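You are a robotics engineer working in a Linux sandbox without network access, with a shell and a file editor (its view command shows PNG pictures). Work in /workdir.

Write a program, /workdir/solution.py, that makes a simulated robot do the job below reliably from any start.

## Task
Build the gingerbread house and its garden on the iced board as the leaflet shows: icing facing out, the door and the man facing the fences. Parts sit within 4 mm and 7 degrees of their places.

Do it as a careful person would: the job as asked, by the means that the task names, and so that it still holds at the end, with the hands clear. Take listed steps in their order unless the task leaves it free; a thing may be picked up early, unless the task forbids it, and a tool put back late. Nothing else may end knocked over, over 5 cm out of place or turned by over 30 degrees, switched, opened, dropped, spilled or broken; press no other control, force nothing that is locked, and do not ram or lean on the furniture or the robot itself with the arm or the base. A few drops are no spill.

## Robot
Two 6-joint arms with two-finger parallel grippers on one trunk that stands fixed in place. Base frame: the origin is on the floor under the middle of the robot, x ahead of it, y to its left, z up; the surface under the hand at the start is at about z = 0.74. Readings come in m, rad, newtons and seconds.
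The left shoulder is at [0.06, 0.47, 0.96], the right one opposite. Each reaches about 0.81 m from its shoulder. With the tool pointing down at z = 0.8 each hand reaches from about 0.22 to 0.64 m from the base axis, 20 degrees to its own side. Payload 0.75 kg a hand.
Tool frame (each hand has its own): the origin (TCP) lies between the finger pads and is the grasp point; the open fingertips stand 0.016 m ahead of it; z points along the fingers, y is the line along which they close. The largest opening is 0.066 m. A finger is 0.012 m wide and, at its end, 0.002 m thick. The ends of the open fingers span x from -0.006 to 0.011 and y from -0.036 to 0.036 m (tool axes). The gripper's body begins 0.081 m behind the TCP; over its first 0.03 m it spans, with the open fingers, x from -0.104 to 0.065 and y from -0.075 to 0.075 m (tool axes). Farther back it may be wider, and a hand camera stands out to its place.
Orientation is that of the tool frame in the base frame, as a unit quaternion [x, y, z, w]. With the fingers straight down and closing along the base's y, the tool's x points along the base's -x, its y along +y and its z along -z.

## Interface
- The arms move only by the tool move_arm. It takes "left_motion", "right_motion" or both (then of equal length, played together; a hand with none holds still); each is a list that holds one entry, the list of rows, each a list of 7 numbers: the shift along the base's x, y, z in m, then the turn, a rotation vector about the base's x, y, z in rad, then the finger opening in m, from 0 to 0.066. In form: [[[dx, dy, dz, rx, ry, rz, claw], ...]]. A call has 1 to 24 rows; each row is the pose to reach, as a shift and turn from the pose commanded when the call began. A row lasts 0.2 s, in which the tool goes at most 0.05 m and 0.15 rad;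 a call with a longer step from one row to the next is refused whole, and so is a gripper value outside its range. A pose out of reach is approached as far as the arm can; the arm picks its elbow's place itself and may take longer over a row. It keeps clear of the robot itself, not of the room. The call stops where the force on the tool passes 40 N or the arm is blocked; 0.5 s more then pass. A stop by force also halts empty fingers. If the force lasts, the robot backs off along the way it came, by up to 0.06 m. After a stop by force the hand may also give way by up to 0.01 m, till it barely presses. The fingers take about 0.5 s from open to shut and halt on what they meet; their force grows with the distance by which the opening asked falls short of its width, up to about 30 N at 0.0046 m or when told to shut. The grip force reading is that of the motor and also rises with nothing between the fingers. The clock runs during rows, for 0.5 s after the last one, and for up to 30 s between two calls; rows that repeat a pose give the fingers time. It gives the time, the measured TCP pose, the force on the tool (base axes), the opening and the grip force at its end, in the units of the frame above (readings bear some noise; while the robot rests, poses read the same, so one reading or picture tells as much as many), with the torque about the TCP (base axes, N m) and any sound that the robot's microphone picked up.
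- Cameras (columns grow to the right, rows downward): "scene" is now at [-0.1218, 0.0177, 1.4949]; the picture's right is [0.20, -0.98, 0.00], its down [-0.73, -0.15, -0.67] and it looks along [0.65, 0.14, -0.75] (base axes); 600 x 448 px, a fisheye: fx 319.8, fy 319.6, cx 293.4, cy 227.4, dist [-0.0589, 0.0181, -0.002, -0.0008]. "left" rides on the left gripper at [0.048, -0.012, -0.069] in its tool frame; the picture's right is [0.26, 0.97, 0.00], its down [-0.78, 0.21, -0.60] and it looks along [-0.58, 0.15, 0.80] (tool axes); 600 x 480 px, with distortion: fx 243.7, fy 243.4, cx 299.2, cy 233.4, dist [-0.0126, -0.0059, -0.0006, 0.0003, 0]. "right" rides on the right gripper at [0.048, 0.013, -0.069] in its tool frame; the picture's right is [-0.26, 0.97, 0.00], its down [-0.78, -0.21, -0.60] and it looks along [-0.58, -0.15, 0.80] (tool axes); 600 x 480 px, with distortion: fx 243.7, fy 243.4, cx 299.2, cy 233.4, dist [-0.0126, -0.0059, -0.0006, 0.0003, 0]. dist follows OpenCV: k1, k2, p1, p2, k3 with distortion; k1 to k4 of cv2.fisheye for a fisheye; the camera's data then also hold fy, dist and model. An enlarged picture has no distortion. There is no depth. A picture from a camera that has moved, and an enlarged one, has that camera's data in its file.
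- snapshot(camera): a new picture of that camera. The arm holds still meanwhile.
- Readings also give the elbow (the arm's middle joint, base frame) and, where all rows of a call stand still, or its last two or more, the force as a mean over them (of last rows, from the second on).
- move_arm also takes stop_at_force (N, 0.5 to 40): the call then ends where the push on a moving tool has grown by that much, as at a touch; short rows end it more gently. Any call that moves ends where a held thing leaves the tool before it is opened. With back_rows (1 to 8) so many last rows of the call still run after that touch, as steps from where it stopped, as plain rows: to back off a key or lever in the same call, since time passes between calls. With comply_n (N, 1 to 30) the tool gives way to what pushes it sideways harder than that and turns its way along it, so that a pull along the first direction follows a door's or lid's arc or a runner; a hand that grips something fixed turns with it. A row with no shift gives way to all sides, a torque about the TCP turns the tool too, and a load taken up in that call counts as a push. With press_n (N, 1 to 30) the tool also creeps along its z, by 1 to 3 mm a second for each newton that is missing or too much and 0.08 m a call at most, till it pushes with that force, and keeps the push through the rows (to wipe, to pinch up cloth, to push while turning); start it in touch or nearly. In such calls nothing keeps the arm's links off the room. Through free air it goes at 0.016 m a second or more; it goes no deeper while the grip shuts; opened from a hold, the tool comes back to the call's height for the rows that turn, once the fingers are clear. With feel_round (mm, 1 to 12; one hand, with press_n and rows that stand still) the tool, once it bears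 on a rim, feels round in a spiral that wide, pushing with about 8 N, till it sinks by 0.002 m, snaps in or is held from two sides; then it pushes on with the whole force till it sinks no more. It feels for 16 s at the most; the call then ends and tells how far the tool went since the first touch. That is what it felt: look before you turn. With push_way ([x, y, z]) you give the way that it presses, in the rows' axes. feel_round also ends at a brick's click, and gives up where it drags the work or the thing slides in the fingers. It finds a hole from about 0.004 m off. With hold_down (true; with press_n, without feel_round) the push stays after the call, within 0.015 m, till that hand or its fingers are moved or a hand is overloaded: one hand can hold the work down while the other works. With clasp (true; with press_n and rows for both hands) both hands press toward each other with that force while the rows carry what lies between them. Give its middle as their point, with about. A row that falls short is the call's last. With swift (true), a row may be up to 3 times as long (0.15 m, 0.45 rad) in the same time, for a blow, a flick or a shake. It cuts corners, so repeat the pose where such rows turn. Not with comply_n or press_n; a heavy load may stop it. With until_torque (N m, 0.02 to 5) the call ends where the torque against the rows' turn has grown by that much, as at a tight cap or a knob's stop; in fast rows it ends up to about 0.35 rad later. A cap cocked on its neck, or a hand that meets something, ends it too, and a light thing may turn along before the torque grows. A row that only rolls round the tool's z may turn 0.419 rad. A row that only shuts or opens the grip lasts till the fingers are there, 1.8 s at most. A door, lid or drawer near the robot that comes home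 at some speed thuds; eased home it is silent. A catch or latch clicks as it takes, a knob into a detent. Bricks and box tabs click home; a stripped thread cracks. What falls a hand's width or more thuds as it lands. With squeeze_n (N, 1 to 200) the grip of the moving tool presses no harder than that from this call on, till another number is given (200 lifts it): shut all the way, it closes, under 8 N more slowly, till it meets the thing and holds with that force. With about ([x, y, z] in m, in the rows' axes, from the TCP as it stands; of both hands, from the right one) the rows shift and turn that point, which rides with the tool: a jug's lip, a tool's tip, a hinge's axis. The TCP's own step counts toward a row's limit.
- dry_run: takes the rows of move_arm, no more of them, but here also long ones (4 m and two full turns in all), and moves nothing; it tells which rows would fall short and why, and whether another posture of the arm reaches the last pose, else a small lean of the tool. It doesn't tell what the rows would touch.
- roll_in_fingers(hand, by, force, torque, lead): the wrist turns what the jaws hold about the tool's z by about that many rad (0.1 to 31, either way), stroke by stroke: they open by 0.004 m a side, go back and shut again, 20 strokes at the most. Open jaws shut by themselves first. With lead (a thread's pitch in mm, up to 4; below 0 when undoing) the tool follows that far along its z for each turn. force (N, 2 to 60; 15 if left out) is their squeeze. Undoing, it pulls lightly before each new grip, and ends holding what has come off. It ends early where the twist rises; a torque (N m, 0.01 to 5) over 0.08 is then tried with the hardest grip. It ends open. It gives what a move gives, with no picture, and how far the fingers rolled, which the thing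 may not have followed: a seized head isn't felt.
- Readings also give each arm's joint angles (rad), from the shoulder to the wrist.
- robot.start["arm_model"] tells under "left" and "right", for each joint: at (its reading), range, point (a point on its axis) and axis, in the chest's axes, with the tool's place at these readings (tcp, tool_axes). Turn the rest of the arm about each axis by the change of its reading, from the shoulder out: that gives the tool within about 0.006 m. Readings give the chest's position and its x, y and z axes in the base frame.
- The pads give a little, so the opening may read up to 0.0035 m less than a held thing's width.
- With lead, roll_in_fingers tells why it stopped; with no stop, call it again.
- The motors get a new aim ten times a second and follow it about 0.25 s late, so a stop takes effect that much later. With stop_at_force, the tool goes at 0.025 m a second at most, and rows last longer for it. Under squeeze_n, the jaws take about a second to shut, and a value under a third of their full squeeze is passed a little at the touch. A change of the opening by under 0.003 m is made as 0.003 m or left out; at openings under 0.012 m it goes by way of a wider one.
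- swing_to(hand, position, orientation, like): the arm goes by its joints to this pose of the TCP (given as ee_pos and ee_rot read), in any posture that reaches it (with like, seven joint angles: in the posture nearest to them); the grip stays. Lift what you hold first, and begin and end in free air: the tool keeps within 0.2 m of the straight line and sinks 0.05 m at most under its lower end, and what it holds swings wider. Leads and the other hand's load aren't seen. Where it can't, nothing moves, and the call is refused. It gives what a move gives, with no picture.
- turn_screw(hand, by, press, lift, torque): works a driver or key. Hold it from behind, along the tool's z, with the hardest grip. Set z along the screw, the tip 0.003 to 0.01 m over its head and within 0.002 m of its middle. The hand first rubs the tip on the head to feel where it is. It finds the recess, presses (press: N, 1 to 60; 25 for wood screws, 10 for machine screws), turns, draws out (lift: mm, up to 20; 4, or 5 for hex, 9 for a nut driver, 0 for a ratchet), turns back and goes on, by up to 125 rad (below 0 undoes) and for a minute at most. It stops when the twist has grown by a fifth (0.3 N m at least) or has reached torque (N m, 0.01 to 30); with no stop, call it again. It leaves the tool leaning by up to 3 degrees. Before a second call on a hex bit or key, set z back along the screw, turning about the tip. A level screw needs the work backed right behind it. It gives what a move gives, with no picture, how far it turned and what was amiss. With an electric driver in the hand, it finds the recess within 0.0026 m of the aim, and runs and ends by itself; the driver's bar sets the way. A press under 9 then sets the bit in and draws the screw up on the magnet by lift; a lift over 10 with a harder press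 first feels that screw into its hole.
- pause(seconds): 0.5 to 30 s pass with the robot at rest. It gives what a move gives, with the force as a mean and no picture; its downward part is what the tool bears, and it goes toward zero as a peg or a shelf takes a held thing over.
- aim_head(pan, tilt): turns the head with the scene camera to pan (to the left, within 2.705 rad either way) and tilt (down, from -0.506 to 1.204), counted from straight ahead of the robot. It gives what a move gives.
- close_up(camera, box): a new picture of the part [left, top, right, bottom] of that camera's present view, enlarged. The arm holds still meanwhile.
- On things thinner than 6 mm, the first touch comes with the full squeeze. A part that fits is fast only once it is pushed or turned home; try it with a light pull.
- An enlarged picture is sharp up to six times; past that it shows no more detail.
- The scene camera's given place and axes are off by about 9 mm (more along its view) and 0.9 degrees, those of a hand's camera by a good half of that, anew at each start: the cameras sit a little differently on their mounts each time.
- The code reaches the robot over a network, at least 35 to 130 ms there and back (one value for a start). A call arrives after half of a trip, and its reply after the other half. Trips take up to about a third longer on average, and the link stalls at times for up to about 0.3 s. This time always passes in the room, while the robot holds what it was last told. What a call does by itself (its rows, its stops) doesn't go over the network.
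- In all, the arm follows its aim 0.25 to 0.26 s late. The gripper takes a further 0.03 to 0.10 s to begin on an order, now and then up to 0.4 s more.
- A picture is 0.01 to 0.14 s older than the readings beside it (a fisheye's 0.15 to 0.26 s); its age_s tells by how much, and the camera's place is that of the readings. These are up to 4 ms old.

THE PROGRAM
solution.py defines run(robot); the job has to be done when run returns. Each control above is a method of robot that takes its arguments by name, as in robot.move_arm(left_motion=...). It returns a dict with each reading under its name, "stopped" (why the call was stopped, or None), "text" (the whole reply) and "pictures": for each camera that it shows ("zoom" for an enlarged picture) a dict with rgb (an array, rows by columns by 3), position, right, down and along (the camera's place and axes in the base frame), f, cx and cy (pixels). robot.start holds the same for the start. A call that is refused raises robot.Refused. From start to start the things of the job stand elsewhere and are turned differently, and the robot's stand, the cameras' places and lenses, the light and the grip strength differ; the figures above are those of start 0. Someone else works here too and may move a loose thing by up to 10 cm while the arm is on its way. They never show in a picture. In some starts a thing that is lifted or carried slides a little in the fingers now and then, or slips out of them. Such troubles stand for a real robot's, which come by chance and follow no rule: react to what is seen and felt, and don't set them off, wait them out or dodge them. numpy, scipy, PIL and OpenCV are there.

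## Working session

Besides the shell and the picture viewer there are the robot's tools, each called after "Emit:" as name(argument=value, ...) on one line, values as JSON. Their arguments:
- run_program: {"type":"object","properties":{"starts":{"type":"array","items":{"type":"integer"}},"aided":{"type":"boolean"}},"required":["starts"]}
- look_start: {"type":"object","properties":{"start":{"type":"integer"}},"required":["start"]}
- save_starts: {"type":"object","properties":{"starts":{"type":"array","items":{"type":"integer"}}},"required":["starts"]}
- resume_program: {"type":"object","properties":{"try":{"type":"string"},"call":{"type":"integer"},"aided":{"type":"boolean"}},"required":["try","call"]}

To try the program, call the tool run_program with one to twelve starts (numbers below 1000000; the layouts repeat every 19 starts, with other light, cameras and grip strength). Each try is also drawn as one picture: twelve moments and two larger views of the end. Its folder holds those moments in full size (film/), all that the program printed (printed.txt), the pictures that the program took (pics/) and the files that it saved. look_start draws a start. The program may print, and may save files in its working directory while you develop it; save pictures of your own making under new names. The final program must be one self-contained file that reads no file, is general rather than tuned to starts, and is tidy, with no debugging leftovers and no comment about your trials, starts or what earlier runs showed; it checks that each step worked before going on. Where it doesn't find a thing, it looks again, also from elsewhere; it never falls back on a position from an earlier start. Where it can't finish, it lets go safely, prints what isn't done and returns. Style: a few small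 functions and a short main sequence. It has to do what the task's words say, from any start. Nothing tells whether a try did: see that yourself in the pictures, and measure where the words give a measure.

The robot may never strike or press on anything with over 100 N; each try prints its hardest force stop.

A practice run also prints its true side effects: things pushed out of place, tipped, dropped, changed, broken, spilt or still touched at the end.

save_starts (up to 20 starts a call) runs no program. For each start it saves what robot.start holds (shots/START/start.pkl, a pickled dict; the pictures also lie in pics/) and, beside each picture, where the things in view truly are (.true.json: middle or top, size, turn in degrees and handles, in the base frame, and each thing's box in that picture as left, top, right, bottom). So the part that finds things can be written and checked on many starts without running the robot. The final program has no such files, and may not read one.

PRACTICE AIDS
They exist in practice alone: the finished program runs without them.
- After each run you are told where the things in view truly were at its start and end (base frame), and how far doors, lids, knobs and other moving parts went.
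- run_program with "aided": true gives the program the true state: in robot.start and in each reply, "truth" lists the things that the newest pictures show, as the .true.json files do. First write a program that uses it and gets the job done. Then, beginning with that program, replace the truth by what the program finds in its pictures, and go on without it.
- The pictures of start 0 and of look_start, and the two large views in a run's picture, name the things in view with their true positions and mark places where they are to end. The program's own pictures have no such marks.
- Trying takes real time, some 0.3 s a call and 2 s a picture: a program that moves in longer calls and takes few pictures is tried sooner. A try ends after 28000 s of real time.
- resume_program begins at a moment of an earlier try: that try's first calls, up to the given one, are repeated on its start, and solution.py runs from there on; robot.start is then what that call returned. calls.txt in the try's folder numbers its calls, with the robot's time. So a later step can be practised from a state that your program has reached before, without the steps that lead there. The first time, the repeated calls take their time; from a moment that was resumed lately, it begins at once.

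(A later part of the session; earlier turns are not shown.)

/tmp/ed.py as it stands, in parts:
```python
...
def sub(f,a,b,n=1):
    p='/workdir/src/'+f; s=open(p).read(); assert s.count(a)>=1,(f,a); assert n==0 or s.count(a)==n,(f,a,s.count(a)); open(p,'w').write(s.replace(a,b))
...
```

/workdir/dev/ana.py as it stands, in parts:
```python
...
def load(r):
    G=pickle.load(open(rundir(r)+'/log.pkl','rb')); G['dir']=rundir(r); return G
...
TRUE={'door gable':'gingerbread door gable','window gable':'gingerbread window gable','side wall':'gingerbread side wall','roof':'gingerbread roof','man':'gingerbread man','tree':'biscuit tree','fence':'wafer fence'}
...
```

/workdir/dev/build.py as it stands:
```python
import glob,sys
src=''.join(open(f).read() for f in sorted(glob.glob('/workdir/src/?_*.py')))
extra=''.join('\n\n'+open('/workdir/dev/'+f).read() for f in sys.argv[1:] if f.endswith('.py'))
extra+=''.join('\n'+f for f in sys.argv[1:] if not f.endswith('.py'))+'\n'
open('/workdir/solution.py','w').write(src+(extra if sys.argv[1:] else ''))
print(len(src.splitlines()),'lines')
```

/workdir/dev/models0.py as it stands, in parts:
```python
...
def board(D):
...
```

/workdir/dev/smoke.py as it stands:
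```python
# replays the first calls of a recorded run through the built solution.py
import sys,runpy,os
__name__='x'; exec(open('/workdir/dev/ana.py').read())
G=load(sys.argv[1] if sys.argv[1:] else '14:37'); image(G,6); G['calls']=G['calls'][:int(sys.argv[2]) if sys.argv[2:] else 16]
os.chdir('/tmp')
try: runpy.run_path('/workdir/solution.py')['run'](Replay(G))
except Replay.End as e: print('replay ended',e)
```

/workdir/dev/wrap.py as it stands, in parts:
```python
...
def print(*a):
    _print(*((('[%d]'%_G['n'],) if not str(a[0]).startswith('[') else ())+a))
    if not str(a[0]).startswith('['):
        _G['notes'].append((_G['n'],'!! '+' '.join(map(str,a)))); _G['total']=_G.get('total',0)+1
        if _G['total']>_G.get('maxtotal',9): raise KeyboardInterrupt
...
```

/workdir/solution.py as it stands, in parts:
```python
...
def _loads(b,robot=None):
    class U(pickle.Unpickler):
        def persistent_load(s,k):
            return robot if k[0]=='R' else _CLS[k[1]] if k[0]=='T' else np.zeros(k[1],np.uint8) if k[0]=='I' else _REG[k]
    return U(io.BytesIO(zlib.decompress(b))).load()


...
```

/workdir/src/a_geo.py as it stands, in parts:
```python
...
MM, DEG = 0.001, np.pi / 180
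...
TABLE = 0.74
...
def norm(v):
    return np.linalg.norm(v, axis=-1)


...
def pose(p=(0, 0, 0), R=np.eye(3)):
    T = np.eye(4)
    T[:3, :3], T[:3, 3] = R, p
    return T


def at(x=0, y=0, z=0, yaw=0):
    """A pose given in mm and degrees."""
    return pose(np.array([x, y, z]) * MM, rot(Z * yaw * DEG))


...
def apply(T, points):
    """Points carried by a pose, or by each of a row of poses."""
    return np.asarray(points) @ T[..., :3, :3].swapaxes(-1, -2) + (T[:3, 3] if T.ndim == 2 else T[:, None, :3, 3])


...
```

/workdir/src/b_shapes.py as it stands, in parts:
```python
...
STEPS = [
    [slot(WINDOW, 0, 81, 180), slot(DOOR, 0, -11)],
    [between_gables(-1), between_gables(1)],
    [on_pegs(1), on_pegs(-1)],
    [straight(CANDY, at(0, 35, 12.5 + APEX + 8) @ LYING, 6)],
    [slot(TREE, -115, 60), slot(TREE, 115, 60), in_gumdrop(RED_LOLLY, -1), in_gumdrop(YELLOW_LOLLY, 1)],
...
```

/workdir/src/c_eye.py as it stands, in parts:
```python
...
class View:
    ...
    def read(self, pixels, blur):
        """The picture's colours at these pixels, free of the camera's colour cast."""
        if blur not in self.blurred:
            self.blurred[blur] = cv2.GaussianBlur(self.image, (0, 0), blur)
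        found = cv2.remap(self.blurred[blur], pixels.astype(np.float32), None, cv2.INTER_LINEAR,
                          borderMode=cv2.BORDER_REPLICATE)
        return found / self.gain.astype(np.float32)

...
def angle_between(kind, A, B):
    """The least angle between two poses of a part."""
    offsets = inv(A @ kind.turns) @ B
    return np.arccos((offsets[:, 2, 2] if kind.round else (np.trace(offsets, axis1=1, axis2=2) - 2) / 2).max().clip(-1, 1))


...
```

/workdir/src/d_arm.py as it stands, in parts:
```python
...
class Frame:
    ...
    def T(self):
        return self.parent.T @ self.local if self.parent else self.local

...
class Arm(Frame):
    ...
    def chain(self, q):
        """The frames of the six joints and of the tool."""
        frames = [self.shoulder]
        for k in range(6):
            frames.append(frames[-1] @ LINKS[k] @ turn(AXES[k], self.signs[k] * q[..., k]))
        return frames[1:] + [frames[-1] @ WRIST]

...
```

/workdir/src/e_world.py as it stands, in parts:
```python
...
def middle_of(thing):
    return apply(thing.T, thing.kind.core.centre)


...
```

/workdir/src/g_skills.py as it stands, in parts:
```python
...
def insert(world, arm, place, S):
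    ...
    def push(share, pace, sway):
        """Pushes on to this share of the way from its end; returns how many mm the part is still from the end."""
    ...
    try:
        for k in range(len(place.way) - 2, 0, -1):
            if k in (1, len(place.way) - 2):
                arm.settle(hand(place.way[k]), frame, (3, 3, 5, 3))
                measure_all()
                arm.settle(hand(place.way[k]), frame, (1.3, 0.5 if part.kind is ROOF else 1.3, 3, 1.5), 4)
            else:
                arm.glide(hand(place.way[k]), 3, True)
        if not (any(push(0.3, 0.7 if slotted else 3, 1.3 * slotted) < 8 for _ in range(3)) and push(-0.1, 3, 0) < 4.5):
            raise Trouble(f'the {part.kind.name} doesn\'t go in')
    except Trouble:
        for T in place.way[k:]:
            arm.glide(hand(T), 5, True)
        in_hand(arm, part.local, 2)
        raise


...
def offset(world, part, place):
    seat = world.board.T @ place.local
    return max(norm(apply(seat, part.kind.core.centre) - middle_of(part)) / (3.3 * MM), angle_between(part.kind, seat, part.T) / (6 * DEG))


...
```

```bash
cd /workdir && cat src/f_plan.py; cat dev/mock.py | head -80; cat dev/wrap.py dev/keep.py
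```

```text
# ---------------------------------------------------------------- planning

BACK = at(z=-60)  # from a grip to where the open hand hovers before it
HAND_OVER, STOP_OVER = 5, 4  # what these cost, in the measure of strain
Grips = namedtuple('Grips', 'poses pinches gaps costs swaps')


def opening(pinch):
    return min(WIDE, round(pinch.width + abs(pinch.skew) / 2) + 9)


def pads(pinch):
    """Where a pinch's point lies in the tool's frame."""
    return at(finger_middle(TIP - pinch.depth), 0, TIP - pinch.depth)


def askew(pinch):
    """From the hand's pose square to a part to the one with the pinch's skew."""
    return pads(pinch) @ turn(0, pinch.skew * DEG) @ inv(pads(pinch))


def fits(kind, hands, gap):
    """Which of these poses of the open hand, with the ways to them, are clear of a part."""
    free = np.all([clearance(solid, hands, [(kind.core, HERE)], 9 * MM) > 8 * MM for solid in (*palm(1), palm(-1)[1])], 0)
    for back, need in (0, 1), (15, 1), (35, 1), (60, 10):
        free &= clearance(fingers(gap), hands @ at(z=-back), [(kind.core, HERE)], 11 * MM) > need * MM
    return free


@functools.cache
def grips_of(kind):
    """The hand's poses on a part, with their pinches, openings and costs, and the cost of a hand-over between any two."""
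    poses, pinches, spins = [], [], turn(1, np.arange(0, 360, 7.5 if kind.round else 15) * DEG)
    for pinch in kind.pinches:
        frames = [pose(np.array(pinch.point) * MM, axes(np.cross(pinch.axis, Y if pinch.axis[1] ** 2 < 0.4 else X), s * pinch.axis))
                  for s in ((1,) if kind.round else (1, -1))]
        hands = np.vstack([T @ spins @ inv(pads(pinch)) for T in frames])
        poses.append(hands[fits(kind, hands, opening(pinch))])
        pinches += [pinch] * len(poses[-1])
    poses = np.vstack(poses)
    swaps = np.min([swap_costs(kind, S @ poses, poses) for S in kind.turns], 0)
    return Grips(poses, pinches, np.array([*map(opening, pinches)]), np.array([pinch.cost for pinch in pinches]), swaps)


def swap_costs(kind, given, taken):
    """The cost of a hand-over between any two of these poses of the hands, judged by a few balls along each hand.
    On a lollipop's head the fingers of both hands pass between each other."""
    tips = [(x, y, z, r) for x, z, r in ((3, 10, 7), (2, -6, 12)) for y in ((-15, 15) if kind in LOLLIES else (0,))]
    balls = np.array([*tips, (0, 0, -30, 20), (0, 0, -58, 26), (0, 0, -110, 60), (50, 0, -88, 22), (-85, 0, -118, 42)]) * MM
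    a, b = (apply(poses, balls[:, :3]) for poses in (given, taken))
    room = functools.reduce(np.minimum, (cdist(a[:, i], b[:, j]) - balls[i, 3] - balls[j, 3]
                                         for i, j in itertools.product(range(len(balls)), repeat=2)))
    return np.where(room > 5 * MM, HAND_OVER + 2 * np.clip(1 - room / (20 * MM), 0, 1), np.inf)


def room_of(arm, q, gap, obstacles, within, load=None):
    """How near the arm comes to the obstacles at each of these joint angles; its bulky parts need 6 mm more."""
    (claws, hands), *bulk = arm.bodies(q, gap)
    room = clearance(claws, hands, obstacles, within)
    if load:
        room = clearance(load.kind.core, hands @ load.local, obstacles, within, room)
    for solid, poses in bulk[:3]:
        room = clearance(solid, poses, obstacles, within + 6 * MM, room + 6 * MM) - 6 * MM
    return room


def stance_costs(arm, way, gaps, obstacles):
    """The cost of gripping or letting go at each of the hand's poses way[0], with the hover behind it and the way from it.
    One that may brush past something is a last resort."""
    hands = way[0]
    stops = [hands, hands @ BACK, way[-1], hands @ at(z=-25), *way[1:-1]]
    q = arm.solve(np.array(stops))
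    costs = np.where(np.abs(q - q[0]).max((0, 2)) < 1.2, strain(q).max(0), np.inf)
    for T in arm.tried:  # what has failed once is less likely to work
        costs += 3 * ((norm(hands[:, :3, 3] - T[:3, 3]) < 25 * MM) & (norm(hands[:, :3, :3] - T[:3, :3]).max(1) < 0.45))
    for gap in np.unique(gaps):
        worst = np.full(len(hands), np.inf)
        for k, need in enumerate([1, 6, 4] + [1] * (len(stops) - 3)):
            live = np.flatnonzero((gaps == gap) & np.isfinite(costs) & (worst > -1.5))
            worst[live] = np.minimum(worst[live], room_of(arm, q[k, live], gap, obstacles, (need + 7) * MM) / MM - need)
        costs += np.where(worst > -1.5, 3 * np.clip(1 - worst / 7, 0, 1) ** 2 + 25 * (worst < 0), np.inf)
    return costs


def grip_costs(world, part, way, arm, poses, gaps):
    """For each grip (columns) and each of the part's turns (rows): the cost of an arm's using it along the part's way."""
    hands = way[:, None, None] @ part.kind.turns[:, None] @ poses
    costs = stance_costs(arm, hands.reshape(len(way), -1, 4, 4), np.tile(gaps, hands.shape[1]), world.obstacles(part))
    return costs.reshape(hands.shape[1:3])


def bearers(world, place):
    """The gables, if the place hangs on them."""
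    on_house = place.kind in (SIDE, ROOF, CANDY) and abs(place.local[1, 3] - 35 * MM) < MM
    return [part for part in world.carried_by(world.board) if part.kind in GABLES] if on_house else []


def footing(world, place):
    """The frame in which a place is given: the board's, but a place between the gables follows them as they lean."""
    gables, shift = bearers(world, place), 0
    if len(gables) == 2 and place.kind is not CANDY:
        height = 60 * MM if place.kind is SIDE else 90 * MM
        shift = np.clip(np.mean([apply(part.local, height * Z)[1] for part in gables]) - 35 * MM, -2.5 * MM, 2.5 * MM)
    return world.board.T @ pose(shift * Y)


def way_in(world, place):
    """All poses that the part, as it is held, would have on the hand's way to and at a place."""
    return footing(world, place) @ (place.way if place.lean is HERE else np.insert(place.way, 1, place.local @ place.lean, axis=0))


def free_places(world, part):
    """Places where a part can be put down for a while: the board's front yard for a roof, and spots on the table."""
    yard = clearance(ROOF.core, (world.board.T @ YARD.local)[None], world.obstacles(part, world.board), 0.01)
    yield [YARD] if part.kind is ROOF and yard > 4 * MM else []
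    reach = part.kind.core.radius
    spots = np.array([pose(spot) for spot in table_spots(world.table, 0.03, 0.7 * reach + 0.05)])
    disc = Solid([(lathe(0, 0, [(reach / MM, 2), (reach / MM, 30)], 12), CLOTH)])
    spots = spots[clearance(disc, spots, world.obstacles(part)[1:], 0.02) > 10 * MM]
    ease = [np.abs(norm(spots[:, :2, 3] - arm.shoulder[:2, 3]) - 0.42) for arm in world.arms]
    best = {cost.argmin() for cost in (*ease, np.maximum(*ease))} if len(spots) else ()
    for rest in part.kind.rests:
        yield [straight(part.kind, inv(world.board.T) @ spots[k] @ S @ rest, 5) for k in best for S in SPINS[:12:3]]


def costs_to_go(world, part, goals, stops):
    """For each arm and grip: what it costs to get the part from there to one of the goals. Also the stops, each
    with the cost of going on from it."""
    def stances(place):
        way = way_in(world, place)
        return np.array([grip_costs(world, part, way, arm, grips.poses, grips.gaps).min(0) for arm in world.arms])

    grips = grips_of(part.kind)
    final, between = np.min([stances(goal) + goal.cost for goal in goals], 0), [stances(stop) for stop in stops]
    value = final + grips.costs
    for _ in range(2):
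        stops = [stop._replace(cost=STOP_OVER + (costs + value).min()) for stop, costs in zip(stops, between)]
        handed = (grips.swaps + value[::-1, None]).min(2)
        value = grips.costs + np.min([final, handed, *(costs + stop.cost for costs, stop in zip(between, stops))], 0)
    return value, stops


def meeting(world, part, giver, grip):
    """The giver's joint angles for handing the part to the other arm in this grip, and that hand's pose on it; or None."""
    taker, grips = giver.other, grips_of(part.kind)
    given, best = inv(part.local), (np.inf, None)
    obstacles = world.obstacles(part)
    own, others = ([fingers(pinch.width), fingers(opening(pinch)), arm.lens, arm.palm]
                   for arm, pinch in ((giver, giver.pinch), (taker, grips.pinches[grip])))
    for taken in part.kind.turns[::len(part.kind.turns) // 25 + 1] @ grips.poses[grip]:
        hands = np.array([part.local @ taken @ at(z=-back) for back in (0, 20, 40, 60)])
        if any(clearance(solid, hands, [(solid, HERE) for solid in own], 0.01).min() < 3 * MM for solid in others):
            continue
        across = given[:3, 2] - taken[:3, 2]
        frame = pose(part.kind.core.centre, axes(across, given[:3, 2] + taken[:3, 2] + 0.1 * given[:3, 0]))
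        poses = np.array([pose((x, y, z), axes(-giver.side * Y + tilt * X, X)) @ R @ inv(frame) for R in SPINS[::2]
                          for x in (0.33, 0.41) for y in (-0.06, 0, 0.06) for z in (0.93, 0.98, 1.04) for tilt in (0, 0.4, -0.4)])
        q = [arm.solve(poses @ T) for arm, T in ((giver, given), (giver, given @ BACK), (taker, taken), (taker, taken @ BACK))]
        costs = sum(map(strain, q)) + 12 * (poses @ frame)[:, 2, 3] + 0.3 * np.abs(q[0] - giver.q) @ LEVERS
        costs[~(np.maximum(np.abs(q[0] - q[1]), np.abs(q[2] - q[3])).max(1) < 1)] = np.inf
        for k in np.argsort(costs)[:60]:
            if costs[k] < best[0] and all(room_of(arm, angles[k, None], 30, obstacles, 0.03, part if angles is q[0] else None) > 0.025
                                          for arm, angles in zip((giver, giver, taker, taker), q)):
                best = costs[k], (q[0][k], taken)
    return best[1]


def route(world, arm, goal):
    """Joint angles by which an arm gets to the goal. It keeps the clearer of all things, the farther it is from both ends."""
    obstacles, ends = world.obstacles(arm.load, arms=[arm.other]), np.array([arm.q, goal])
    gap = arm.gap if arm.load else max(arm.gap, arm.claw)
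    spare = room_of(arm, ends, gap, obstacles, 0.03, arm.load)

    def free(q):
        need = (np.minimum(0.7 * spare, spare - MM) + growth * np.abs(q[:, None] - ends) @ LEVERS).min(1).clip(max=0.022)
        return room_of(arm, q, gap, obstacles, 0.025, arm.load) >= need

    chance, hands = np.random.default_rng(0), arm.true_chain(ends)[-1]
    nodes = [arm.home, *arm.solve(hands @ BACK), *arm.solve(at(z=60) @ hands), *arm.solve(at(z=120) @ hands)]
    nodes += [end + (0, -up, out * up, 0, 0, 0) for end in (*ends, ends.mean(0)) for up in (0.1, 0.2, 0.35, 0.6) for out in (0, 0.7)]
    for count, growth in (0, 0.1), (15, 0.1), (0, 0.04), (100, 0.015):
        nodes += [chance.normal(end, (0.3, 0.3, 0.3, 0.3, 0.3, 0.2)) - (0, 0.2, 0, 0, 0, 0) for end in (*ends, ends.mean(0)) for _ in range(count)]
        q = np.array([node for node in nodes if np.isfinite(strain(node))])
        q = np.vstack([ends, q[free(q)]])
        lengths, passed = np.abs(q[:, None] - q) @ LEVERS + 0.1, set()
        for _ in range(150):
            before, path = dijkstra(lengths, indices=1, return_predecessors=True)[1], [0]
            while path[-1] >= 0:
                path.append(before[path[-1]])
            if len(path) == 2:
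                break
            for a, b in itertools.pairwise(path[:-1]):
                if (a, b) not in passed and not free(np.linspace(q[a], q[b], int(lengths[a, b] / 0.02))).all():
                    lengths[a, b] = lengths[b, a] = np.inf
                    break
                passed.add((a, b))
            else:
                return q[path[1:-1]]
    raise Trouble(f'no way for the {arm.name} arm')


def travel(world, arm, goal):
    if np.abs(goal - arm.q) @ LEVERS > 0.004:
        for q in route(world, arm, goal):
            arm.sweep(q)


def park(world, *arms):
    for arm in arms:
        if np.abs(arm.q - arm.home).max() > 0.1:
            travel(world, arm, arm.home)


def viewpoints(world, arm, target, distance, room, slopes=(45, 62, 80)):
    """Joint angles from which an arm's camera sees a point past the fingertips, the easiest first."""
    sights = [turn(2, heading) @ turn(1, (90 + slope) * DEG) @ S for heading in np.arange(0, 360, 30) * DEG
              for slope in slopes for S in SPINS[::4]]
    hands = pose(target) @ np.array(sights) @ at(z=-distance / MM) @ turn(0, -18 * DEG) @ inv(arm.camera.local)
    q = arm.solve(hands[(hands @ inv(WRIST))[:, 0, 3] > 0.08])
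    q = q[strain(q) < 1.5]
    q = q[room_of(arm, q, WIDE, world.obstacles(arm.load, arms=[arm.other]), room + MM, arm.load) > room]
    return q[np.argsort(strain(q) + 0.3 * np.abs(q - arm.q) @ LEVERS)]
exec(open('/workdir/dev/lib.py').read())
def layouts():
    L={}
    for line in open('/workdir/lay.txt'):
        if line.startswith('START'): cur=L.setdefault(int(line.split()[1]),[]); continue
        m=re.match(r'\s+([a-z ]+?)\s+(\[.*?\]) (\[.*?\]) (\S+) (\S+) ',line)
        cur.append((m[1],np.array(eval(m[2])),float(m[4]),float(m[5])))
    return L
LAY=layouts(); _D=pickle.load(open('/workdir/dev/lolly.pkl','rb'))
class R:
    class Refused(Exception): pass
def mock_world(k):
    r=R(); r.start=pickle.load(open(f'/workdir/shots/{k}/start.pkl','rb'))
    w=World(r); w.scene.put(None,at(-120,0,1490),0)
    for s in w.stands: s.known=False
    roofs=[t for t in w.loose if t.kind is ROOF]
    for name,c,yaw,tilt in LAY[k]:
        flat=pose([*c[:2],TABLE])@at(yaw=yaw)
        if name=='iced board':
            w.board.put(None,flat,0); w.leaflet.put(None,flat@at(0,220),0)
            w.table=Solid([(box(c[0]/MM-200,c[0]/MM+520,c[1]/MM-650,c[1]/MM+650,715,740),CLOTH)])
        if name=='wall stand': w.stands[0].put(None,flat,0)
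        if name=='gingerbread door gable' and not w.stands[0].known: w.stands[0].put(None,flat@at(0,-35),0)
        if name=='gingerbread man' and not w.stands[1].known: w.stands[1].put(None,flat,0)
        if name=='trimmings stand': w.stands[1].put(None,flat,0)
        if name=='candy stick': w.stands[2].put(None,flat,0)
        if name=='gingerbread roof': roofs.pop().put(None,flat,0)
        if 'lollipop' in name:
            t=next(t for t in w.loose if t.kind.name==name)
            t.put(None,pose(c)@at(yaw=_D.get((k,name),yaw-90)+90)@turn(0,tilt*DEG)@pose(-t.kind.core.centre),0)
    for a in w.arms: a.q=a.home.copy(); a.correct(0)
    return w
ROWS=[0]
def _drive(self,path,wait,touching=False):
    ROWS[0]+=len(path)+wait+2.5
    self.q=np.array(path[-1]); self.correct(0)
def _grip(self,gap,squeeze=5):
    ROWS[0]+=7; self.claw=gap; self.gap=gap if gap else self._w
Arm.drive=_drive; Arm.grip=_grip
LOOKS=[0]
def look(w,c,*a,**k): LOOKS[0]+=1; return [True]*len(a)
def find(w,t):
    if not t.known: raise SystemExit
    park(w,*w.arms)
    if t.parent is None and not t.kind.steady and not peer_at(w,middle_of(t)): print('NOPEER',end=' ')
_take=take
def take(w,arm,part,G,pinch):
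    arm._w=pinch.width; arm.gap=opening(pinch)
    return _take(w,arm,part,G,pinch)
_plan=plan
def describe(step):
    if not step: return 'NOGRIP'
    f,arm,part=step[:3]; s=f'{f.__name__[:4]}:{arm.name[0]}'
    if f.__name__ in('pick_up','hand_over'):
        p=step[-1]; G=step[-2]; s+=f'({p.point[0]:.0f},{p.point[2]:.0f},w{p.width:.0f}'+(f',s{p.skew})' if p.skew else ')')
    else: s+=('%.0f'%(np.arccos(step[3].lean[2,2])/DEG) if any(step[3].local is p.local for p in itertools.chain(*STEPS)) else 'YARD' if step[3].local is YARD.local else 'TABLE')+f'(z{(w.board.T@step[3].local@step[4]@inv(part.local))[2,2]:.1f})'
    return s
def plan(w,part,place):
    t=time.time(); step=_plan(w,part,place); print(describe(step)+(f'[{time.time()-t:.0f}s]' if time.time()-t>3 else ''),end=' ',flush=True); return step
_route=route
def route(w,arm,goal):
    t=time.time()
    try: r=_route(w,arm,goal)
    except Trouble:
        obs=w.obstacles(arm.load,arms=[arm.other]); print('ROUTEFAIL',arm.q,goal,room_of(arm,np.array([arm.q,goal]),arm.gap if arm.load else max(arm.gap,arm.claw),obs,0.03,arm.load)/MM,arm.other.q); raise SystemExit
    if time.time()-t>1.5 or len(r)>3: print('{route %d %.0fs}'%(len(r),time.time()-t),end=' ')
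    return r
if __name__=='__main__':
  for k in map(int,sys.argv[1:]):
    w=mock_world(k); t0=time.time(); ROWS[0]=LOOKS[0]=0
    print('== layout',k,'unknown:',[t.kind.name for t in w.things if not t.known])
    for place in itertools.chain(*STEPS):
        if not any(t.known and t.kind is place.kind and all(misfit(w,t,o)>1 for o in itertools.chain(*STEPS)) for t in w.things): continue
        print(place.kind.name[:6].upper(),end=' ')
        try: fill(w,place)
        except Trouble as e: print('FAILED',e); break
    print('  time %.0f s, sim %.0f s, looks %d'%(time.time()-t0,ROWS[0]*0.2,LOOKS[0]))
_G=dict(calls=[],meas=[],cks={},notes=[],n=0,truth=None,t=0)
def _say(*a): print('[%d]'%_G['n'],*a); _G['notes'].append((_G['n'],' '.join(map(str,a))))
class _Robot:
    def __init__(s,r): s.r=r; s.start=r.start; s.Refused=r.Refused
    def __getattr__(s,name):
        def call(**kw):
            _G['n']+=1
            try: o=getattr(s.r,name)(**kw)
            except s.Refused as e: _G['calls'].append((_G['n'],name,kw,dict(refused=str(e)))); raise
            _G['truth']=o.get('truth',_G['truth']); _G['t']=o.get('time',_G['t'])
            _G['calls'].append((_G['n'],name,kw,{k:({c:{a:b for a,b in p.items() if a!='rgb'} for c,p in v.items()} if k=='pictures' else v) for k,v in o.items()}))
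            return o
        return call
def _name(t): return t.kind.name if t.kind else 'fingers'
_picture=World.picture
def _pic(w,*a,**k):
    v=_picture(w,*a,**k); v.n=_G['n']; return v
World.picture=_pic
_measure=measure
def measure(w,view,thing,*a,**k):
    before=_dumps((w,view.__class__,{x:y for x,y in view.__dict__.items() if x not in('blurred','solids')},thing,a,k)) if _G.get('full',1) else None
    _G['fits']=[]; t0=time.process_time(); T0=thing.T.copy()
    r=_measure(w,view,thing,*a,**k)
    _G['meas'].append(dict(n=view.n,name=_name(thing),cam=view.camera.name,r=r,fits=list(_G['fits']),before=before,T0=T0,T=thing.T.copy(),camT=view.camera.T.copy(),
        board=w.board.T.copy(),truth=_G['truth'],cpu=time.process_time()-t0,held=bool(w.holder(thing))))
    return r
_fit=fit
def fit(*a,**k):
    m=_fit(*a,**k); _G.setdefault('fits',[]).append((m.share,m.count,m.twist)); return m
def _ck(w,tag): _G['cks'][_G['n']]=(tag,_dumps(w))
_plan=plan
def plan(w,part,place):
    _ck(w,'plan '+part.kind.name); step=_plan(w,part,place)
    if step: _G['notes'].append((_G['n'],'%s %s %s'%(step[0].__name__,step[1].name,part.kind.name)))
    return step
_get_ready=get_ready
def get_ready(w):
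    _G['w']=w
    if not _G.get('resumed'): _get_ready(w); _ck(w,'ready')
_World=World
_run=run
def _main(robot): _run(robot)
def _resume(run_dir,n):
    _G.update(resumed=pickle.load(open(f'/workdir/runs/{run_dir}/log.pkl','rb'))['cks'][n][1],n=n) if isinstance(run_dir,str) else _G.update(resumed=base64.b64decode(run_dir),n=n)
def World(robot):
    return _loads(_G['resumed'],robot) if _G.get('resumed') else _World(robot)
_print=print
def print(*a):
    _print(*((('[%d]'%_G['n'],) if not str(a[0]).startswith('[') else ())+a))
    if not str(a[0]).startswith('['):
        _G['notes'].append((_G['n'],'!! '+' '.join(map(str,a)))); _G['total']=_G.get('total',0)+1
        if _G['total']>_G.get('maxtotal',9): raise KeyboardInterrupt
def run(robot):
    t0=time.time(); np.set_printoptions(precision=2,suppress=True,linewidth=200)
    _G['start']={k:v for k,v in robot.start.items() if k!='pictures'}
    try: _main(_Robot(robot))
    except KeyboardInterrupt: _print('too many troubles')
    except BaseException: _print(traceback.format_exc()[-700:])
    w=_G.pop('w',None)
    if w: _ck(w,'end')
    _print('calls %d sim %.0f s real %.0f s cpu %.0f s'%(_G['n'],_G['t'],time.time()-t0,time.process_time()))
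    pickle.dump(_G,open('log.pkl','wb'))
import pickle, time, traceback, io, zlib, base64
_KINDS={k.name:k for k in (BOARD,LEAFLET,DOOR,WINDOW,SIDE,TREE,MAN,FENCE,ROOF,CANDY,RED_LOLLY,YELLOW_LOLLY,*STANDS)}
_REG={**{('K',n):k for n,k in _KINDS.items()},**{('L',n):k.look for n,k in _KINDS.items()},**{('C',n):k.core for n,k in _KINDS.items()},
      ('S','G'):GROUND,('S','T'):TRUNK,('S','F'):FOREARM,('S','U'):UPPER_ARM}
_IDS={id(v):k for k,v in _REG.items()}
_CLS={c.__name__:c for c in (World,Frame,Arm,Belief,Solid,View,Pinch,Place,Match)}
class _P(pickle.Pickler):
    def persistent_id(s,o):
        if type(o).__name__=='_Robot': return ('R',)
        if isinstance(o,type) and _CLS.get(o.__name__) is o: return ('T',o.__name__)
        if isinstance(o,np.ndarray) and o.ndim==3 and o.shape[2]==3 and o.size>100000: return ('I',o.shape)
        return _IDS.get(id(o))
    def reducer_override(s,o):
        if _CLS.get(type(o).__name__) is type(o):
            if isinstance(o,tuple): return tuple.__new__,(type(o),tuple(o))
            return object.__new__,(type(o),),o.__dict__
        return NotImplemented
def _dumps(o):
    b=io.BytesIO(); _P(b).dump(o); return zlib.compress(b.getvalue(),1)
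def _loads(b,robot=None):
    class U(pickle.Unpickler):
        def persistent_load(s,k):
            return robot if k[0]=='R' else _CLS[k[1]] if k[0]=='T' else np.zeros(k[1],np.uint8) if k[0]=='I' else _REG[k]
    return U(io.BytesIO(zlib.decompress(b))).load()
```

```bash
cd /workdir && cat dev/t46.py; ls runs | tail -30 | tr '\n' ' '; cat dev/lib.py; sed -n 1,400p src/b_shapes.py | tail -90
```

```text
# last known true offsets of the parts from their places
import sys
__name__='x'
exec(open('/workdir/dev/ana.py').read())
P=list(itertools.chain(*STEPS))
for R in sys.argv[1:]:
    G=load(R); ts=[c[3]['truth'] for c in G['calls'] if c[3].get('truth')]
    b=next(x for t in ts[::-1] for x in t if x['name']=='iced board'); B=pose([*b['centre'][:2],TABLE])@at(yaw=b['yaw'])
    out=[]
    for p in P:
        c=apply(B@p.local,p.kind.core.centre)
        x=next((x for t in ts[::-1] for x in t if x['name']==TRUE.get(p.kind.name,p.kind.name) and norm(x['centre']-c)<0.02),None)
        if x is None: out.append(p.kind.name[:2]+' -'); continue
        e=B[:3,:3].T@(x['centre']-c)/MM; t0=np.degrees(np.arccos((B@p.local)[2,2]))
        out.append('%s %.0f,%.0f,%.0f t%.0f'%(p.kind.name[:2],*e,abs(x['tilt']-t0)))
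    print(R,' | '.join(out).replace('-0','0'))
015_start111 015_start113 015_start96 015_start97 015_start98 015_start99 016_start102 016_start103 016_start104 016_start107 016_start108 016_start110 016_start111 016_start113 016_start96 016_start97 016_start98 016_start99 017_start115 017_start117 017_start120 017_start121 017_start122 017_start123 017_start124 017_start127 017_start128 017_start129 017_start130 017_start131 import glob,sys,time,pickle,re,json,os
for _f in sorted(glob.glob(os.environ.get('SRC','/workdir/src')+'/?_*.py')): exec(compile(open(_f).read(),_f,'exec'))
sys.path.insert(0,'/workdir/dev')
from show import sheet
np.set_printoptions(precision=2,suppress=True,linewidth=170)
BOARD, LEAFLET = iced_board(), leaflet()

# The things that hold parts at first, with their parts.
STANDS = {
    stand('wall stand', 66, 125, WALL_SLOTS): [(kind, at(x, y, 10.5)) for kind, x, y in WALL_SLOTS],
    stand('trimmings stand', 88, 110, TRIM_SLOTS, HOLDERS): [(kind, at(x, y, 10.5)) for kind, x, y in TRIM_SLOTS],
    candy_rest(): [(CANDY, at(z=18.5) @ LYING)],
}
LOOSE = ROOF, ROOF, *LOLLIES

# A part's place on the board, and the way into it: the poses through which it comes, from the one in which it is
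# let go back to the first. One that is let go leaning has a cost, and a lean: about where the hand would have it,
# if it still held it after pushing it upright.
Place = namedtuple('Place', 'kind local way lean cost', defaults=(HERE, 0))


def straight(kind, local, depth, way=Z):
    """A place that a part enters by a straight way, `depth` mm of it in touch."""
    return Place(kind, local, np.array([at(*way * height) @ local for height in (0, depth + 3, depth + 28)]))


def slot(kind, x, y, yaw=0):
    return straight(kind, at(x, y, 12.5, yaw), 14)


def between_gables(side):
    """A wall comes in from the side, askew. Its leading end is brought against one gable; then the other end fits."""
    local = at(side * 51, 35, 12.5, side * 90)
    return Place(SIDE, local, local @ [HERE, at(z=18), at(2.5, 0, 34), at(2.5, -8, 35, 8), at(-4, -8, 35, 8), at(-4, -25, 43, 8)])


def on_pegs(side):
    local = at(0, 35, 12.5 + APEX) @ turn(1, side * 45 * DEG) @ at(side * PEG)
    return straight(ROOF, local, 12, local[:3, 2])


def in_gumdrop(kind, side):
    return straight(kind, at(side * 112, -40, 13), 18)


def leanings(place):
    """The ways to fill a place. A wall that the hand can't reach upright is set into its groove leaning outward
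    or inward; the opened fingers then push it upright, and it slides home."""
    yield place
    for angle in (6, 11, 16) if place.kind is SIDE else (4, -4, 8, -8, 12, -12) if place.kind in GABLES else ():
        rise, tilt, height = 0.62 * abs(angle), turn(0, angle * DEG), 49 if place.kind is SIDE else 84
        way = np.array([place.way[0] @ at(z=rise), *place.way[1:]]) @ tilt
        lean = at(0, 3.5 * np.sign(angle), height + rise) @ tilt @ at(z=-height)
        yield place._replace(way=way, lean=lean, cost=1 + abs(angle) * height / 270)


STEPS = [
    [slot(WINDOW, 0, 81, 180), slot(DOOR, 0, -11)],
    [between_gables(-1), between_gables(1)],
    [on_pegs(1), on_pegs(-1)],
    [straight(CANDY, at(0, 35, 12.5 + APEX + 8) @ LYING, 6)],
    [slot(TREE, -115, 60), slot(TREE, 115, 60), in_gumdrop(RED_LOLLY, -1), in_gumdrop(YELLOW_LOLLY, 1)],
    [slot(MAN, 0, -58), slot(FENCE, -50, -94), slot(FENCE, 50, -94)],
]
YARD = straight(ROOF, at(0, -81, 24.4, 90), 5)  # a roof can lie on the empty front sockets


# ---------------------------------------------------------------- the robot's shape (mm)

TIP = 16.4


def finger_middle(z):
    """The tool's x of the fingers' middle line at the tool's z."""
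    return 3.6 + 0.104 * (z - TIP)


@functools.cache
def fingers(gap, sections=2):
    stations = (TIP, 4.8, -0.6, 2.6), (-33.5, 19.3, 5.2, 25.4), (-48, 23.5, 6.2, 27), (-60, 24, 7.9, 27)
    rings = [[(finger_middle(z) + s * half, gap / 2 + y, z) for y in faces for s in (1, -1)] for z, half, *faces in stations]
    return Solid([(np.vstack(part) * (1, side, 1), BLACK) for part in (rings[:2], rings[1:])[:sections] for side in (1, -1)])


def palm(side):
    pieces = (box(-22, 22, -76, 76, -104, -75), box(-20, 20, -45, 45, -76, -60), box(-40, 24, -45, 45, -140, -104),
              box(-118, -40, -24, 24, -142, -93), box(-38, 38, -42, 42, -215, -140))
    camera = box(20, 66, -12 * side - 10, -12 * side + 10, -104, -72)
    return Solid([(points, BLACK) for points in pieces]), Solid([(camera, BLACK)])


FOREARM = Solid([(box(-38, 38, -44, 44, -30, 310), BLACK)])
UPPER_ARM = Solid([(np.vstack([box(-40, 40, -50, 50, 0, 300), box(40, 95, -50, 50, 260, 335)]), BLACK)])
TRUNK = Solid([(points, BLACK) for points in (box(-200, 180, -620, 620, 700, 837),
                                              *(lathe(60, y, [(100, 835), (65, 1000)], 8) for y in (-470, 470)))])
```

```bash
cd /workdir && cat dev/ana.py | head -30; cat > dev/t60.py <<'EOF'
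# believed end offsets vs true ones
import sys
__name__='x'
exec(open('/workdir/dev/ana.py').read())
P=list(itertools.chain(*STEPS))
rows={}
for R in sys.argv[1:]:
    G=load(R); ts=[c[3]['truth'] for c in G['calls'] if c[3].get('truth')]
    w=_loads(G['cks'][max(G['cks'])][1])
    b=next(x for t in ts[::-1] for x in t if x['name']=='iced board'); B=pose([*b['centre'][:2],TABLE])@at(yaw=b['yaw'])
    for p in P:
        parts=[t for t in w.things if t.kind is p.kind and t.known and t.parent is w.board and offset(w,t,p)<2]
        if not parts: continue
        t=parts[0]; seat=w.board.T@p.local
        d=norm(apply(seat,t.kind.core.centre)-middle_of(t))/MM; a=angle_between(t.kind,seat,t.T)/DEG
        c=apply(B@p.local,p.kind.core.centre)
        x=next((x for t in ts[::-1] for x in t if x['name']==TRUE.get(p.kind.name,p.kind.name) and norm(x['centre']-c)<0.02),None)
        if x is None: continue
        t0=np.degrees(np.arccos((B@p.local)[2,2]))
        rows.setdefault(p.kind.name,[]).append('%.1f/%.1f|%.1f/%.0f'%(d,a,norm(x['centre']-c)/MM,abs(x['tilt']-t0)))
for k,v in rows.items(): print(k,' '.join(v))
EOF
timeout 500 python dev/t60.py $(for s in 115 117 120 121 123 124 127 128 129 130 131; do echo 17:$s; done)
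```

```text
exec(open('/workdir/dev/lib.py').read()); exec(open('/workdir/dev/keep.py').read())
def rundir(r):
    if os.path.isdir('/workdir/runs/'+r): return '/workdir/runs/'+r
    a,b=r.split(':'); return '/workdir/runs/%03d_start%s'%(int(a),b)
def load(r):
    G=pickle.load(open(rundir(r)+'/log.pkl','rb')); G['dir']=rundir(r); return G
def image(G,n):
    if 'files' not in G:
        fs=sorted((f for f in glob.glob(G['dir']+'/pics/*.png') if not os.path.basename(f).startswith('000')),key=lambda f:int(os.path.basename(f).split('_')[0]))
        ns=[c[0] for c in G['calls'] if c[3].get('pictures')]
        if len(ns)!=len(fs): print('picture count',len(ns),len(fs))
        G['files']=dict(zip(ns[::-1],fs[::-1]))
    return cv2.imread(G['files'][n])[...,::-1]
def restore(G,m):
    w,cls,d,thing,a,k=_loads(m['before']); v=object.__new__(View); v.__dict__.update(d); v.blurred={}
    for f in w.belief.frames:
        if not hasattr(f,'leeway'): f.leeway=f.slack=f.slack+np.zeros((6,6))
    if not hasattr(v,'postures'): v.postures=[(a_,a_.q,a_.gap) for a_ in w.arms]; w.arms[1].other,w.arms[0].other=w.arms
    v.image=image(G,m['n']).astype(np.float32); w.stage(v); return w,v,thing,a,k
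def overlay(v,things,im=None,reach=3):
    im=np.ascontiguousarray(v.image.astype(np.uint8)) if im is None else im
    for t in things:
        o=Outline(v,t,t.T,700)
        if len(o.points)==0: continue
        off,wt=o.edges(reach); ok=((np.abs(off)<1.3)&(wt>0.15)).any(1)
        for p,k in zip(o.pixels,ok): cv2.circle(im,(int(p[0]*16),int(p[1]*16)),14,(0,255,0) if k else (255,0,255),-1,cv2.LINE_AA,4)
    return im
def line(i,m):
    c=_KINDS[m['name']].core.centre if m['name'] in _KINDS else np.zeros(3)
    d=apply(inv(m['T0'])@m['T'],c)-c
window gable 0.5/0.5|1.1/0 1.8/1.6|1.5/0 1.8/0.9|1.1/0 4.0/0.6|1.2/0 0.4/0.2|1.5/0 0.6/0.2|1.5/0 0.4/0.6|1.1/0 1.9/2.7|1.5/0 1.4/0.2|1.5/0 2.0/1.0|1.1/0 1.3/1.4|1.1/0
door gable 0.3/0.3|1.8/0 1.0/0.4|1.8/0 0.3/0.3|1.5/0 1.6/1.4|1.1/1 0.8/0.6|1.5/0 0.6/0.3|1.1/0 1.2/0.2|1.5/0 0.6/0.2|1.5/0 1.3/0.4|1.5/0 1.3/0.8|1.5/0 0.2/0.1|1.5/0
side wall 0.4/0.8|1.0/0 0.4/0.3|1.0/0 0.9/0.7|1.4/0 1.3/0.4|1.0/0 0.5/0.7|1.0/0 0.3/1.5|1.4/0 2.3/2.7|1.5/0 0.2/0.3|1.5/0 1.1/1.2|1.4/0 2.5/0.5|2.2/0 0.4/0.9|1.4/0 0.1/0.3|1.4/0 0.4/0.3|1.0/0 0.7/0.7|1.7/0 0.6/0.3|1.0/0 0.9/1.1|1.4/0 0.6/0.3|1.0/0 1.5/0.3|1.7/0 1.0/1.2|1.4/0 2.3/1.7|1.7/0 0.4/0.5|1.4/0 2.8/1.0|1.4/0
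roof 0.8/0.2|1.6/0 0.8/0.4|1.0/0 0.9/0.2|1.9/0 1.3/0.2|1.0/0 1.1/0.2|1.6/0 0.8/0.4|1.6/0 1.4/0.2|2.2/0 1.9/0.1|1.4/0 0.9/0.2|1.9/0 1.1/0.3|1.4/0 1.0/0.3|1.9/0 0.6/0.1|1.0/0 0.9/0.1|1.6/0 0.6/0.2|1.0/0 0.9/0.2|1.9/0 0.3/0.2|1.0/0 0.5/0.2|1.4/0 1.0/0.1|2.7/0 1.8/0.2|1.4/0 1.1/0.3|1.9/0 1.2/0.2|1.9/0 0.7/0.2|1.6/0
candy stick 0.3/0.5|0.3/0 0.4/0.6|1.4/0 0.8/0.7|1.0/0 0.5/0.4|1.0/0 0.6/0.2|0.3/0 0.8/0.5|1.0/0 0.5/0.3|1.4/0 0.4/0.1|1.0/0 0.1/0.2|1.0/0 0.7/0.5|0.3/0
tree 0.8/0.2|1.0/0 0.2/0.2|1.0/0 0.7/0.2|1.0/0 0.8/0.3|0.0/0 0.6/0.4|0.0/0 0.9/0.2|1.0/0 0.6/0.1|1.4/0 0.3/0.3|0.0/0 0.6/0.3|1.4/0 0.3/0.3|0.0/0 0.7/0.4|0.0/0 0.9/0.2|1.0/0 2.5/5.8|4.1/6 1.0/0.2|1.0/0 0.7/0.3|0.0/0 0.7/0.3|0.0/0 0.4/0.3|0.0/0 0.4/0.4|1.0/0 0.6/0.4|0.0/0 0.2/0.4|1.4/0
red lollipop 1.1/0.6|0.7/2 0.8/0.1|0.7/0 1.6/1.1|2.3/3 1.5/1.9|2.3/3 1.2/0.9|1.6/2 1.9/2.4|2.3/3 1.9/1.8|2.1/3 1.5/2.4|1.2/3 0.6/0.2|0.7/0 0.6/0.1|1.6/0
yellow lollipop 1.7/0.8|1.6/2 0.5/0.2|1.2/0 1.6/2.5|2.1/3 2.2/1.1|1.6/3 0.8/1.3|1.2/3 1.8/2.2|1.6/3 2.3/0.9|1.6/3 2.0/1.9|2.1/3 2.0/2.3|1.2/3 2.4/1.9|1.2/3
man 0.5/0.1|1.0/0 0.6/0.1|1.7/0 0.6/0.2|1.4/0 0.3/0.2|1.0/0 0.1/0.3|1.0/0 0.4/0.2|1.0/0 0.5/0.2|1.0/0 0.6/0.1|1.0/0 0.5/0.0|1.0/0 0.7/0.1|1.0/0
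fence 1.0/0.3|1.5/0 0.9/1.3|0.5/0 0.4/0.2|1.5/0 0.6/0.2|1.5/0 0.5/0.2|1.5/0 0.5/0.5|1.5/0 0.6/0.1|1.1/0 1.4/0.4|2.1/0 0.3/0.3|1.1/0 1.4/0.4|1.1/0 0.7/0.2|1.5/0 1.1/0.7|1.1/0 1.5/0.7|0.5/0 0.8/0.4|1.8/0 1.0/0.5|0.5/0 0.3/0.3|2.1/0 0.3/0.3|0.5/0 1.1/0.6|1.1/0 0.5/0.1|0.5/0 0.7/0.3|2.3/0
```

```bash
cd /workdir && cat /tmp/ed.py; cat > /tmp/e1.py <<'EOF'
exec(open('/tmp/ed.py').read())
sub('g_skills.py',"angle_between(part.kind, seat, part.T) / (6 * DEG))","angle_between(part.kind, seat, part.T) / (4.2 * DEG))")
sub('g_skills.py',"any(push(0.3, 0.7 if slotted else 3, 1.3 * slotted) < 8 for _ in range(3))","any(push(0.3, 0.7 if slotted else 3, sway * slotted) < 8 for sway in (1.3, 1.9, 2.4))")
EOF
timeout 20 python /tmp/e1.py; diff -r src old/src_6
```

```text
import re
def sub(f,a,b,n=1):
    p='/workdir/src/'+f; s=open(p).read(); assert s.count(a)>=1,(f,a); assert n==0 or s.count(a)==n,(f,a,s.count(a)); open(p,'w').write(s.replace(a,b))
def cut(f,a,b,new):
    p='/workdir/src/'+f; s=open(p).read(); i=s.index(a); j=s.index(b,i) if b else len(s); open(p,'w').write(s[:i]+new+s[j:])
diff -r src/e_world.py old/src_6/e_world.py
77,80d76
< def on_foot(kind, local):
<     return kind not in (ROOF, CANDY) and local[2, 2] > 0.9
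< 
< 
87,90c83,85
<     """Notes that a part now rests on a support. One that stands in a slot can hardly shift, but can come to lean."""
<     middle = upright(part, support.T @ local)
<     leaning = spread(0.7, 0.8, middle) + spread((0, 0, 0.8), (5, 5 if part.kind.round else 2.5, 0))
<     part.put(support, local, spread(doubt, 1.5 * doubt, middle), leaning if on_foot(part.kind, local) else spread(2.5, 3.2, middle))
---
>     """Notes that a part now rests on a support, or on the table."""
>     middle = upright(part, support.T @ local if support else local)
>     part.put(support, local, spread(doubt, 1.5 * doubt, middle), spread(3.5 * doubt, 4.5 * doubt, middle))
118c113
<     It counts as moved only where enough of it shows and that matches clearly better."""
---
>     It counts as moved only where that matches clearly better."""
129c124
<                         key=lambda rival: rival.share - (0.04 if rival.count >= 60 else 1) * moved(rival))
---
>                         key=lambda rival: rival.share - 0.04 * moved(rival))
202d196
<     top[top[:, 0] < 245, 0] = 185  # the trunk hides the strip next to it
diff -r src/f_plan.py old/src_6/f_plan.py
70,71c70
<     """The cost of gripping or letting go at each of the hand's poses way[0], with the hover behind it and the way from it.
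<     One that may brush past something is a last resort."""
---
>     """The cost of gripping or letting go at each of the hand's poses way[0], with the hover behind it and the way from it."""
81c80
<             live = np.flatnonzero((gaps == gap) & np.isfinite(costs) & (worst > -1.5))
---
>             live = np.flatnonzero((gaps == gap) & np.isfinite(costs) & (worst > 0))
83c82
<         costs += np.where(worst > -1.5, 3 * np.clip(1 - worst / 7, 0, 1) ** 2 + 25 * (worst < 0), np.inf)
---
>         costs += np.where(worst > 0, 3 * np.clip(1 - worst / 7, 0, 1) ** 2, np.inf)
119c118
<     spots = np.array([pose(spot) for spot in table_spots(world.table, 0.03, 0.7 * reach + 0.05)])
---
>     spots = np.array([pose(spot) for spot in table_spots(world.table, 0.03, 0.7 * reach + 0.01)])
diff -r src/g_skills.py old/src_6/g_skills.py
300c300
<     slotted = on_foot(part.kind, end)
---
>     slotted = part.kind not in (ROOF, CANDY) and end[2, 2] > 0.9
310c310
<         if not (any(push(0.3, 0.7 if slotted else 3, sway * slotted) < 8 for sway in (1.3, 1.9, 2.4)) and push(-0.1, 3, 0) < 4.5):
---
>         if not (any(push(0.3, 0.7 if slotted else 3, 1.3 * slotted) < 8 for _ in range(3)) and push(-0.1, 3, 0) < 4.5):
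356c356
<     return max(norm(apply(seat, part.kind.core.centre) - middle_of(part)) / (3.3 * MM), angle_between(part.kind, seat, part.T) / (4.2 * DEG))
---
>     return max(norm(apply(seat, part.kind.core.centre) - middle_of(part)) / (3.3 * MM), angle_between(part.kind, seat, part.T) / (6 * DEG))
401c401
<         if room.min() < min(room[0], 0) or inland(world.table, apply(poses[-1], part.kind.core.centre)) < 0.07:
---
>         if room.min() < min(room[0], 0) or inland(world.table, apply(poses[-1], part.kind.core.centre)) < size / 2:
```

```bash
cd /workdir/dev && export OMP_NUM_THREADS=1 OPENBLAS_NUM_THREADS=1 && (timeout 560 python mock.py 0 1 2 3 4 5 6 7 8 > /tmp/m1.txt 2>&1 &  timeout 560 python mock.py 9 10 11 12 13 14 15 16 17 18 > /tmp/m2.txt 2>&1; wait); grep -c 'time' /tmp/m1.txt /tmp/m2.txt; grep -E 'FAILED|NOGRIP|ROUTEFAIL|Error|NOPEER' /tmp/m1.txt /tmp/m2.txt | cut -c1-600; grep -o 'time.*' /tmp/m1.txt /tmp/m2.txt
```

```text
/tmp/m1.txt:9
/tmp/m2.txt:10
/tmp/m1.txt:time 27 s, sim 783 s, looks 264
/tmp/m1.txt:time 24 s, sim 742 s, looks 264
/tmp/m1.txt:time 22 s, sim 723 s, looks 248
/tmp/m1.txt:time 28 s, sim 793 s, looks 270
/tmp/m1.txt:time 26 s, sim 775 s, looks 270
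/tmp/m1.txt:time 25 s, sim 759 s, looks 270
/tmp/m1.txt:time 22 s, sim 723 s, looks 258
/tmp/m1.txt:time 23 s, sim 753 s, looks 264
/tmp/m1.txt:time 26 s, sim 740 s, looks 258
/tmp/m2.txt:time 29 s, sim 770 s, looks 264
/tmp/m2.txt:time 24 s, sim 746 s, looks 264
/tmp/m2.txt:time 23 s, sim 751 s, looks 264
/tmp/m2.txt:time 24 s, sim 697 s, looks 252
/tmp/m2.txt:time 26 s, sim 760 s, looks 270
/tmp/m2.txt:time 25 s, sim 784 s, looks 270
/tmp/m2.txt:time 26 s, sim 761 s, looks 270
/tmp/m2.txt:time 27 s, sim 754 s, looks 254
/tmp/m2.txt:time 28 s, sim 750 s, looks 264
/tmp/m2.txt:time 25 s, sim 749 s, looks 258
```

```bash
cd /workdir && cp -r src old/src_7 && timeout 60 python dev/build.py keep.py wrap.py "_G['maxtotal']=14" && timeout 500 python dev/smoke.py 17:120 100 2>&1 | tail -5
```

```text
2073 lines
           ~~~~~~~~~~~~~~~~~^^^^^^
  File "<string>", line 55, in call
x.Replay.End: move_arm

calls 101 sim 258 s real 74 s cpu 84 s
```

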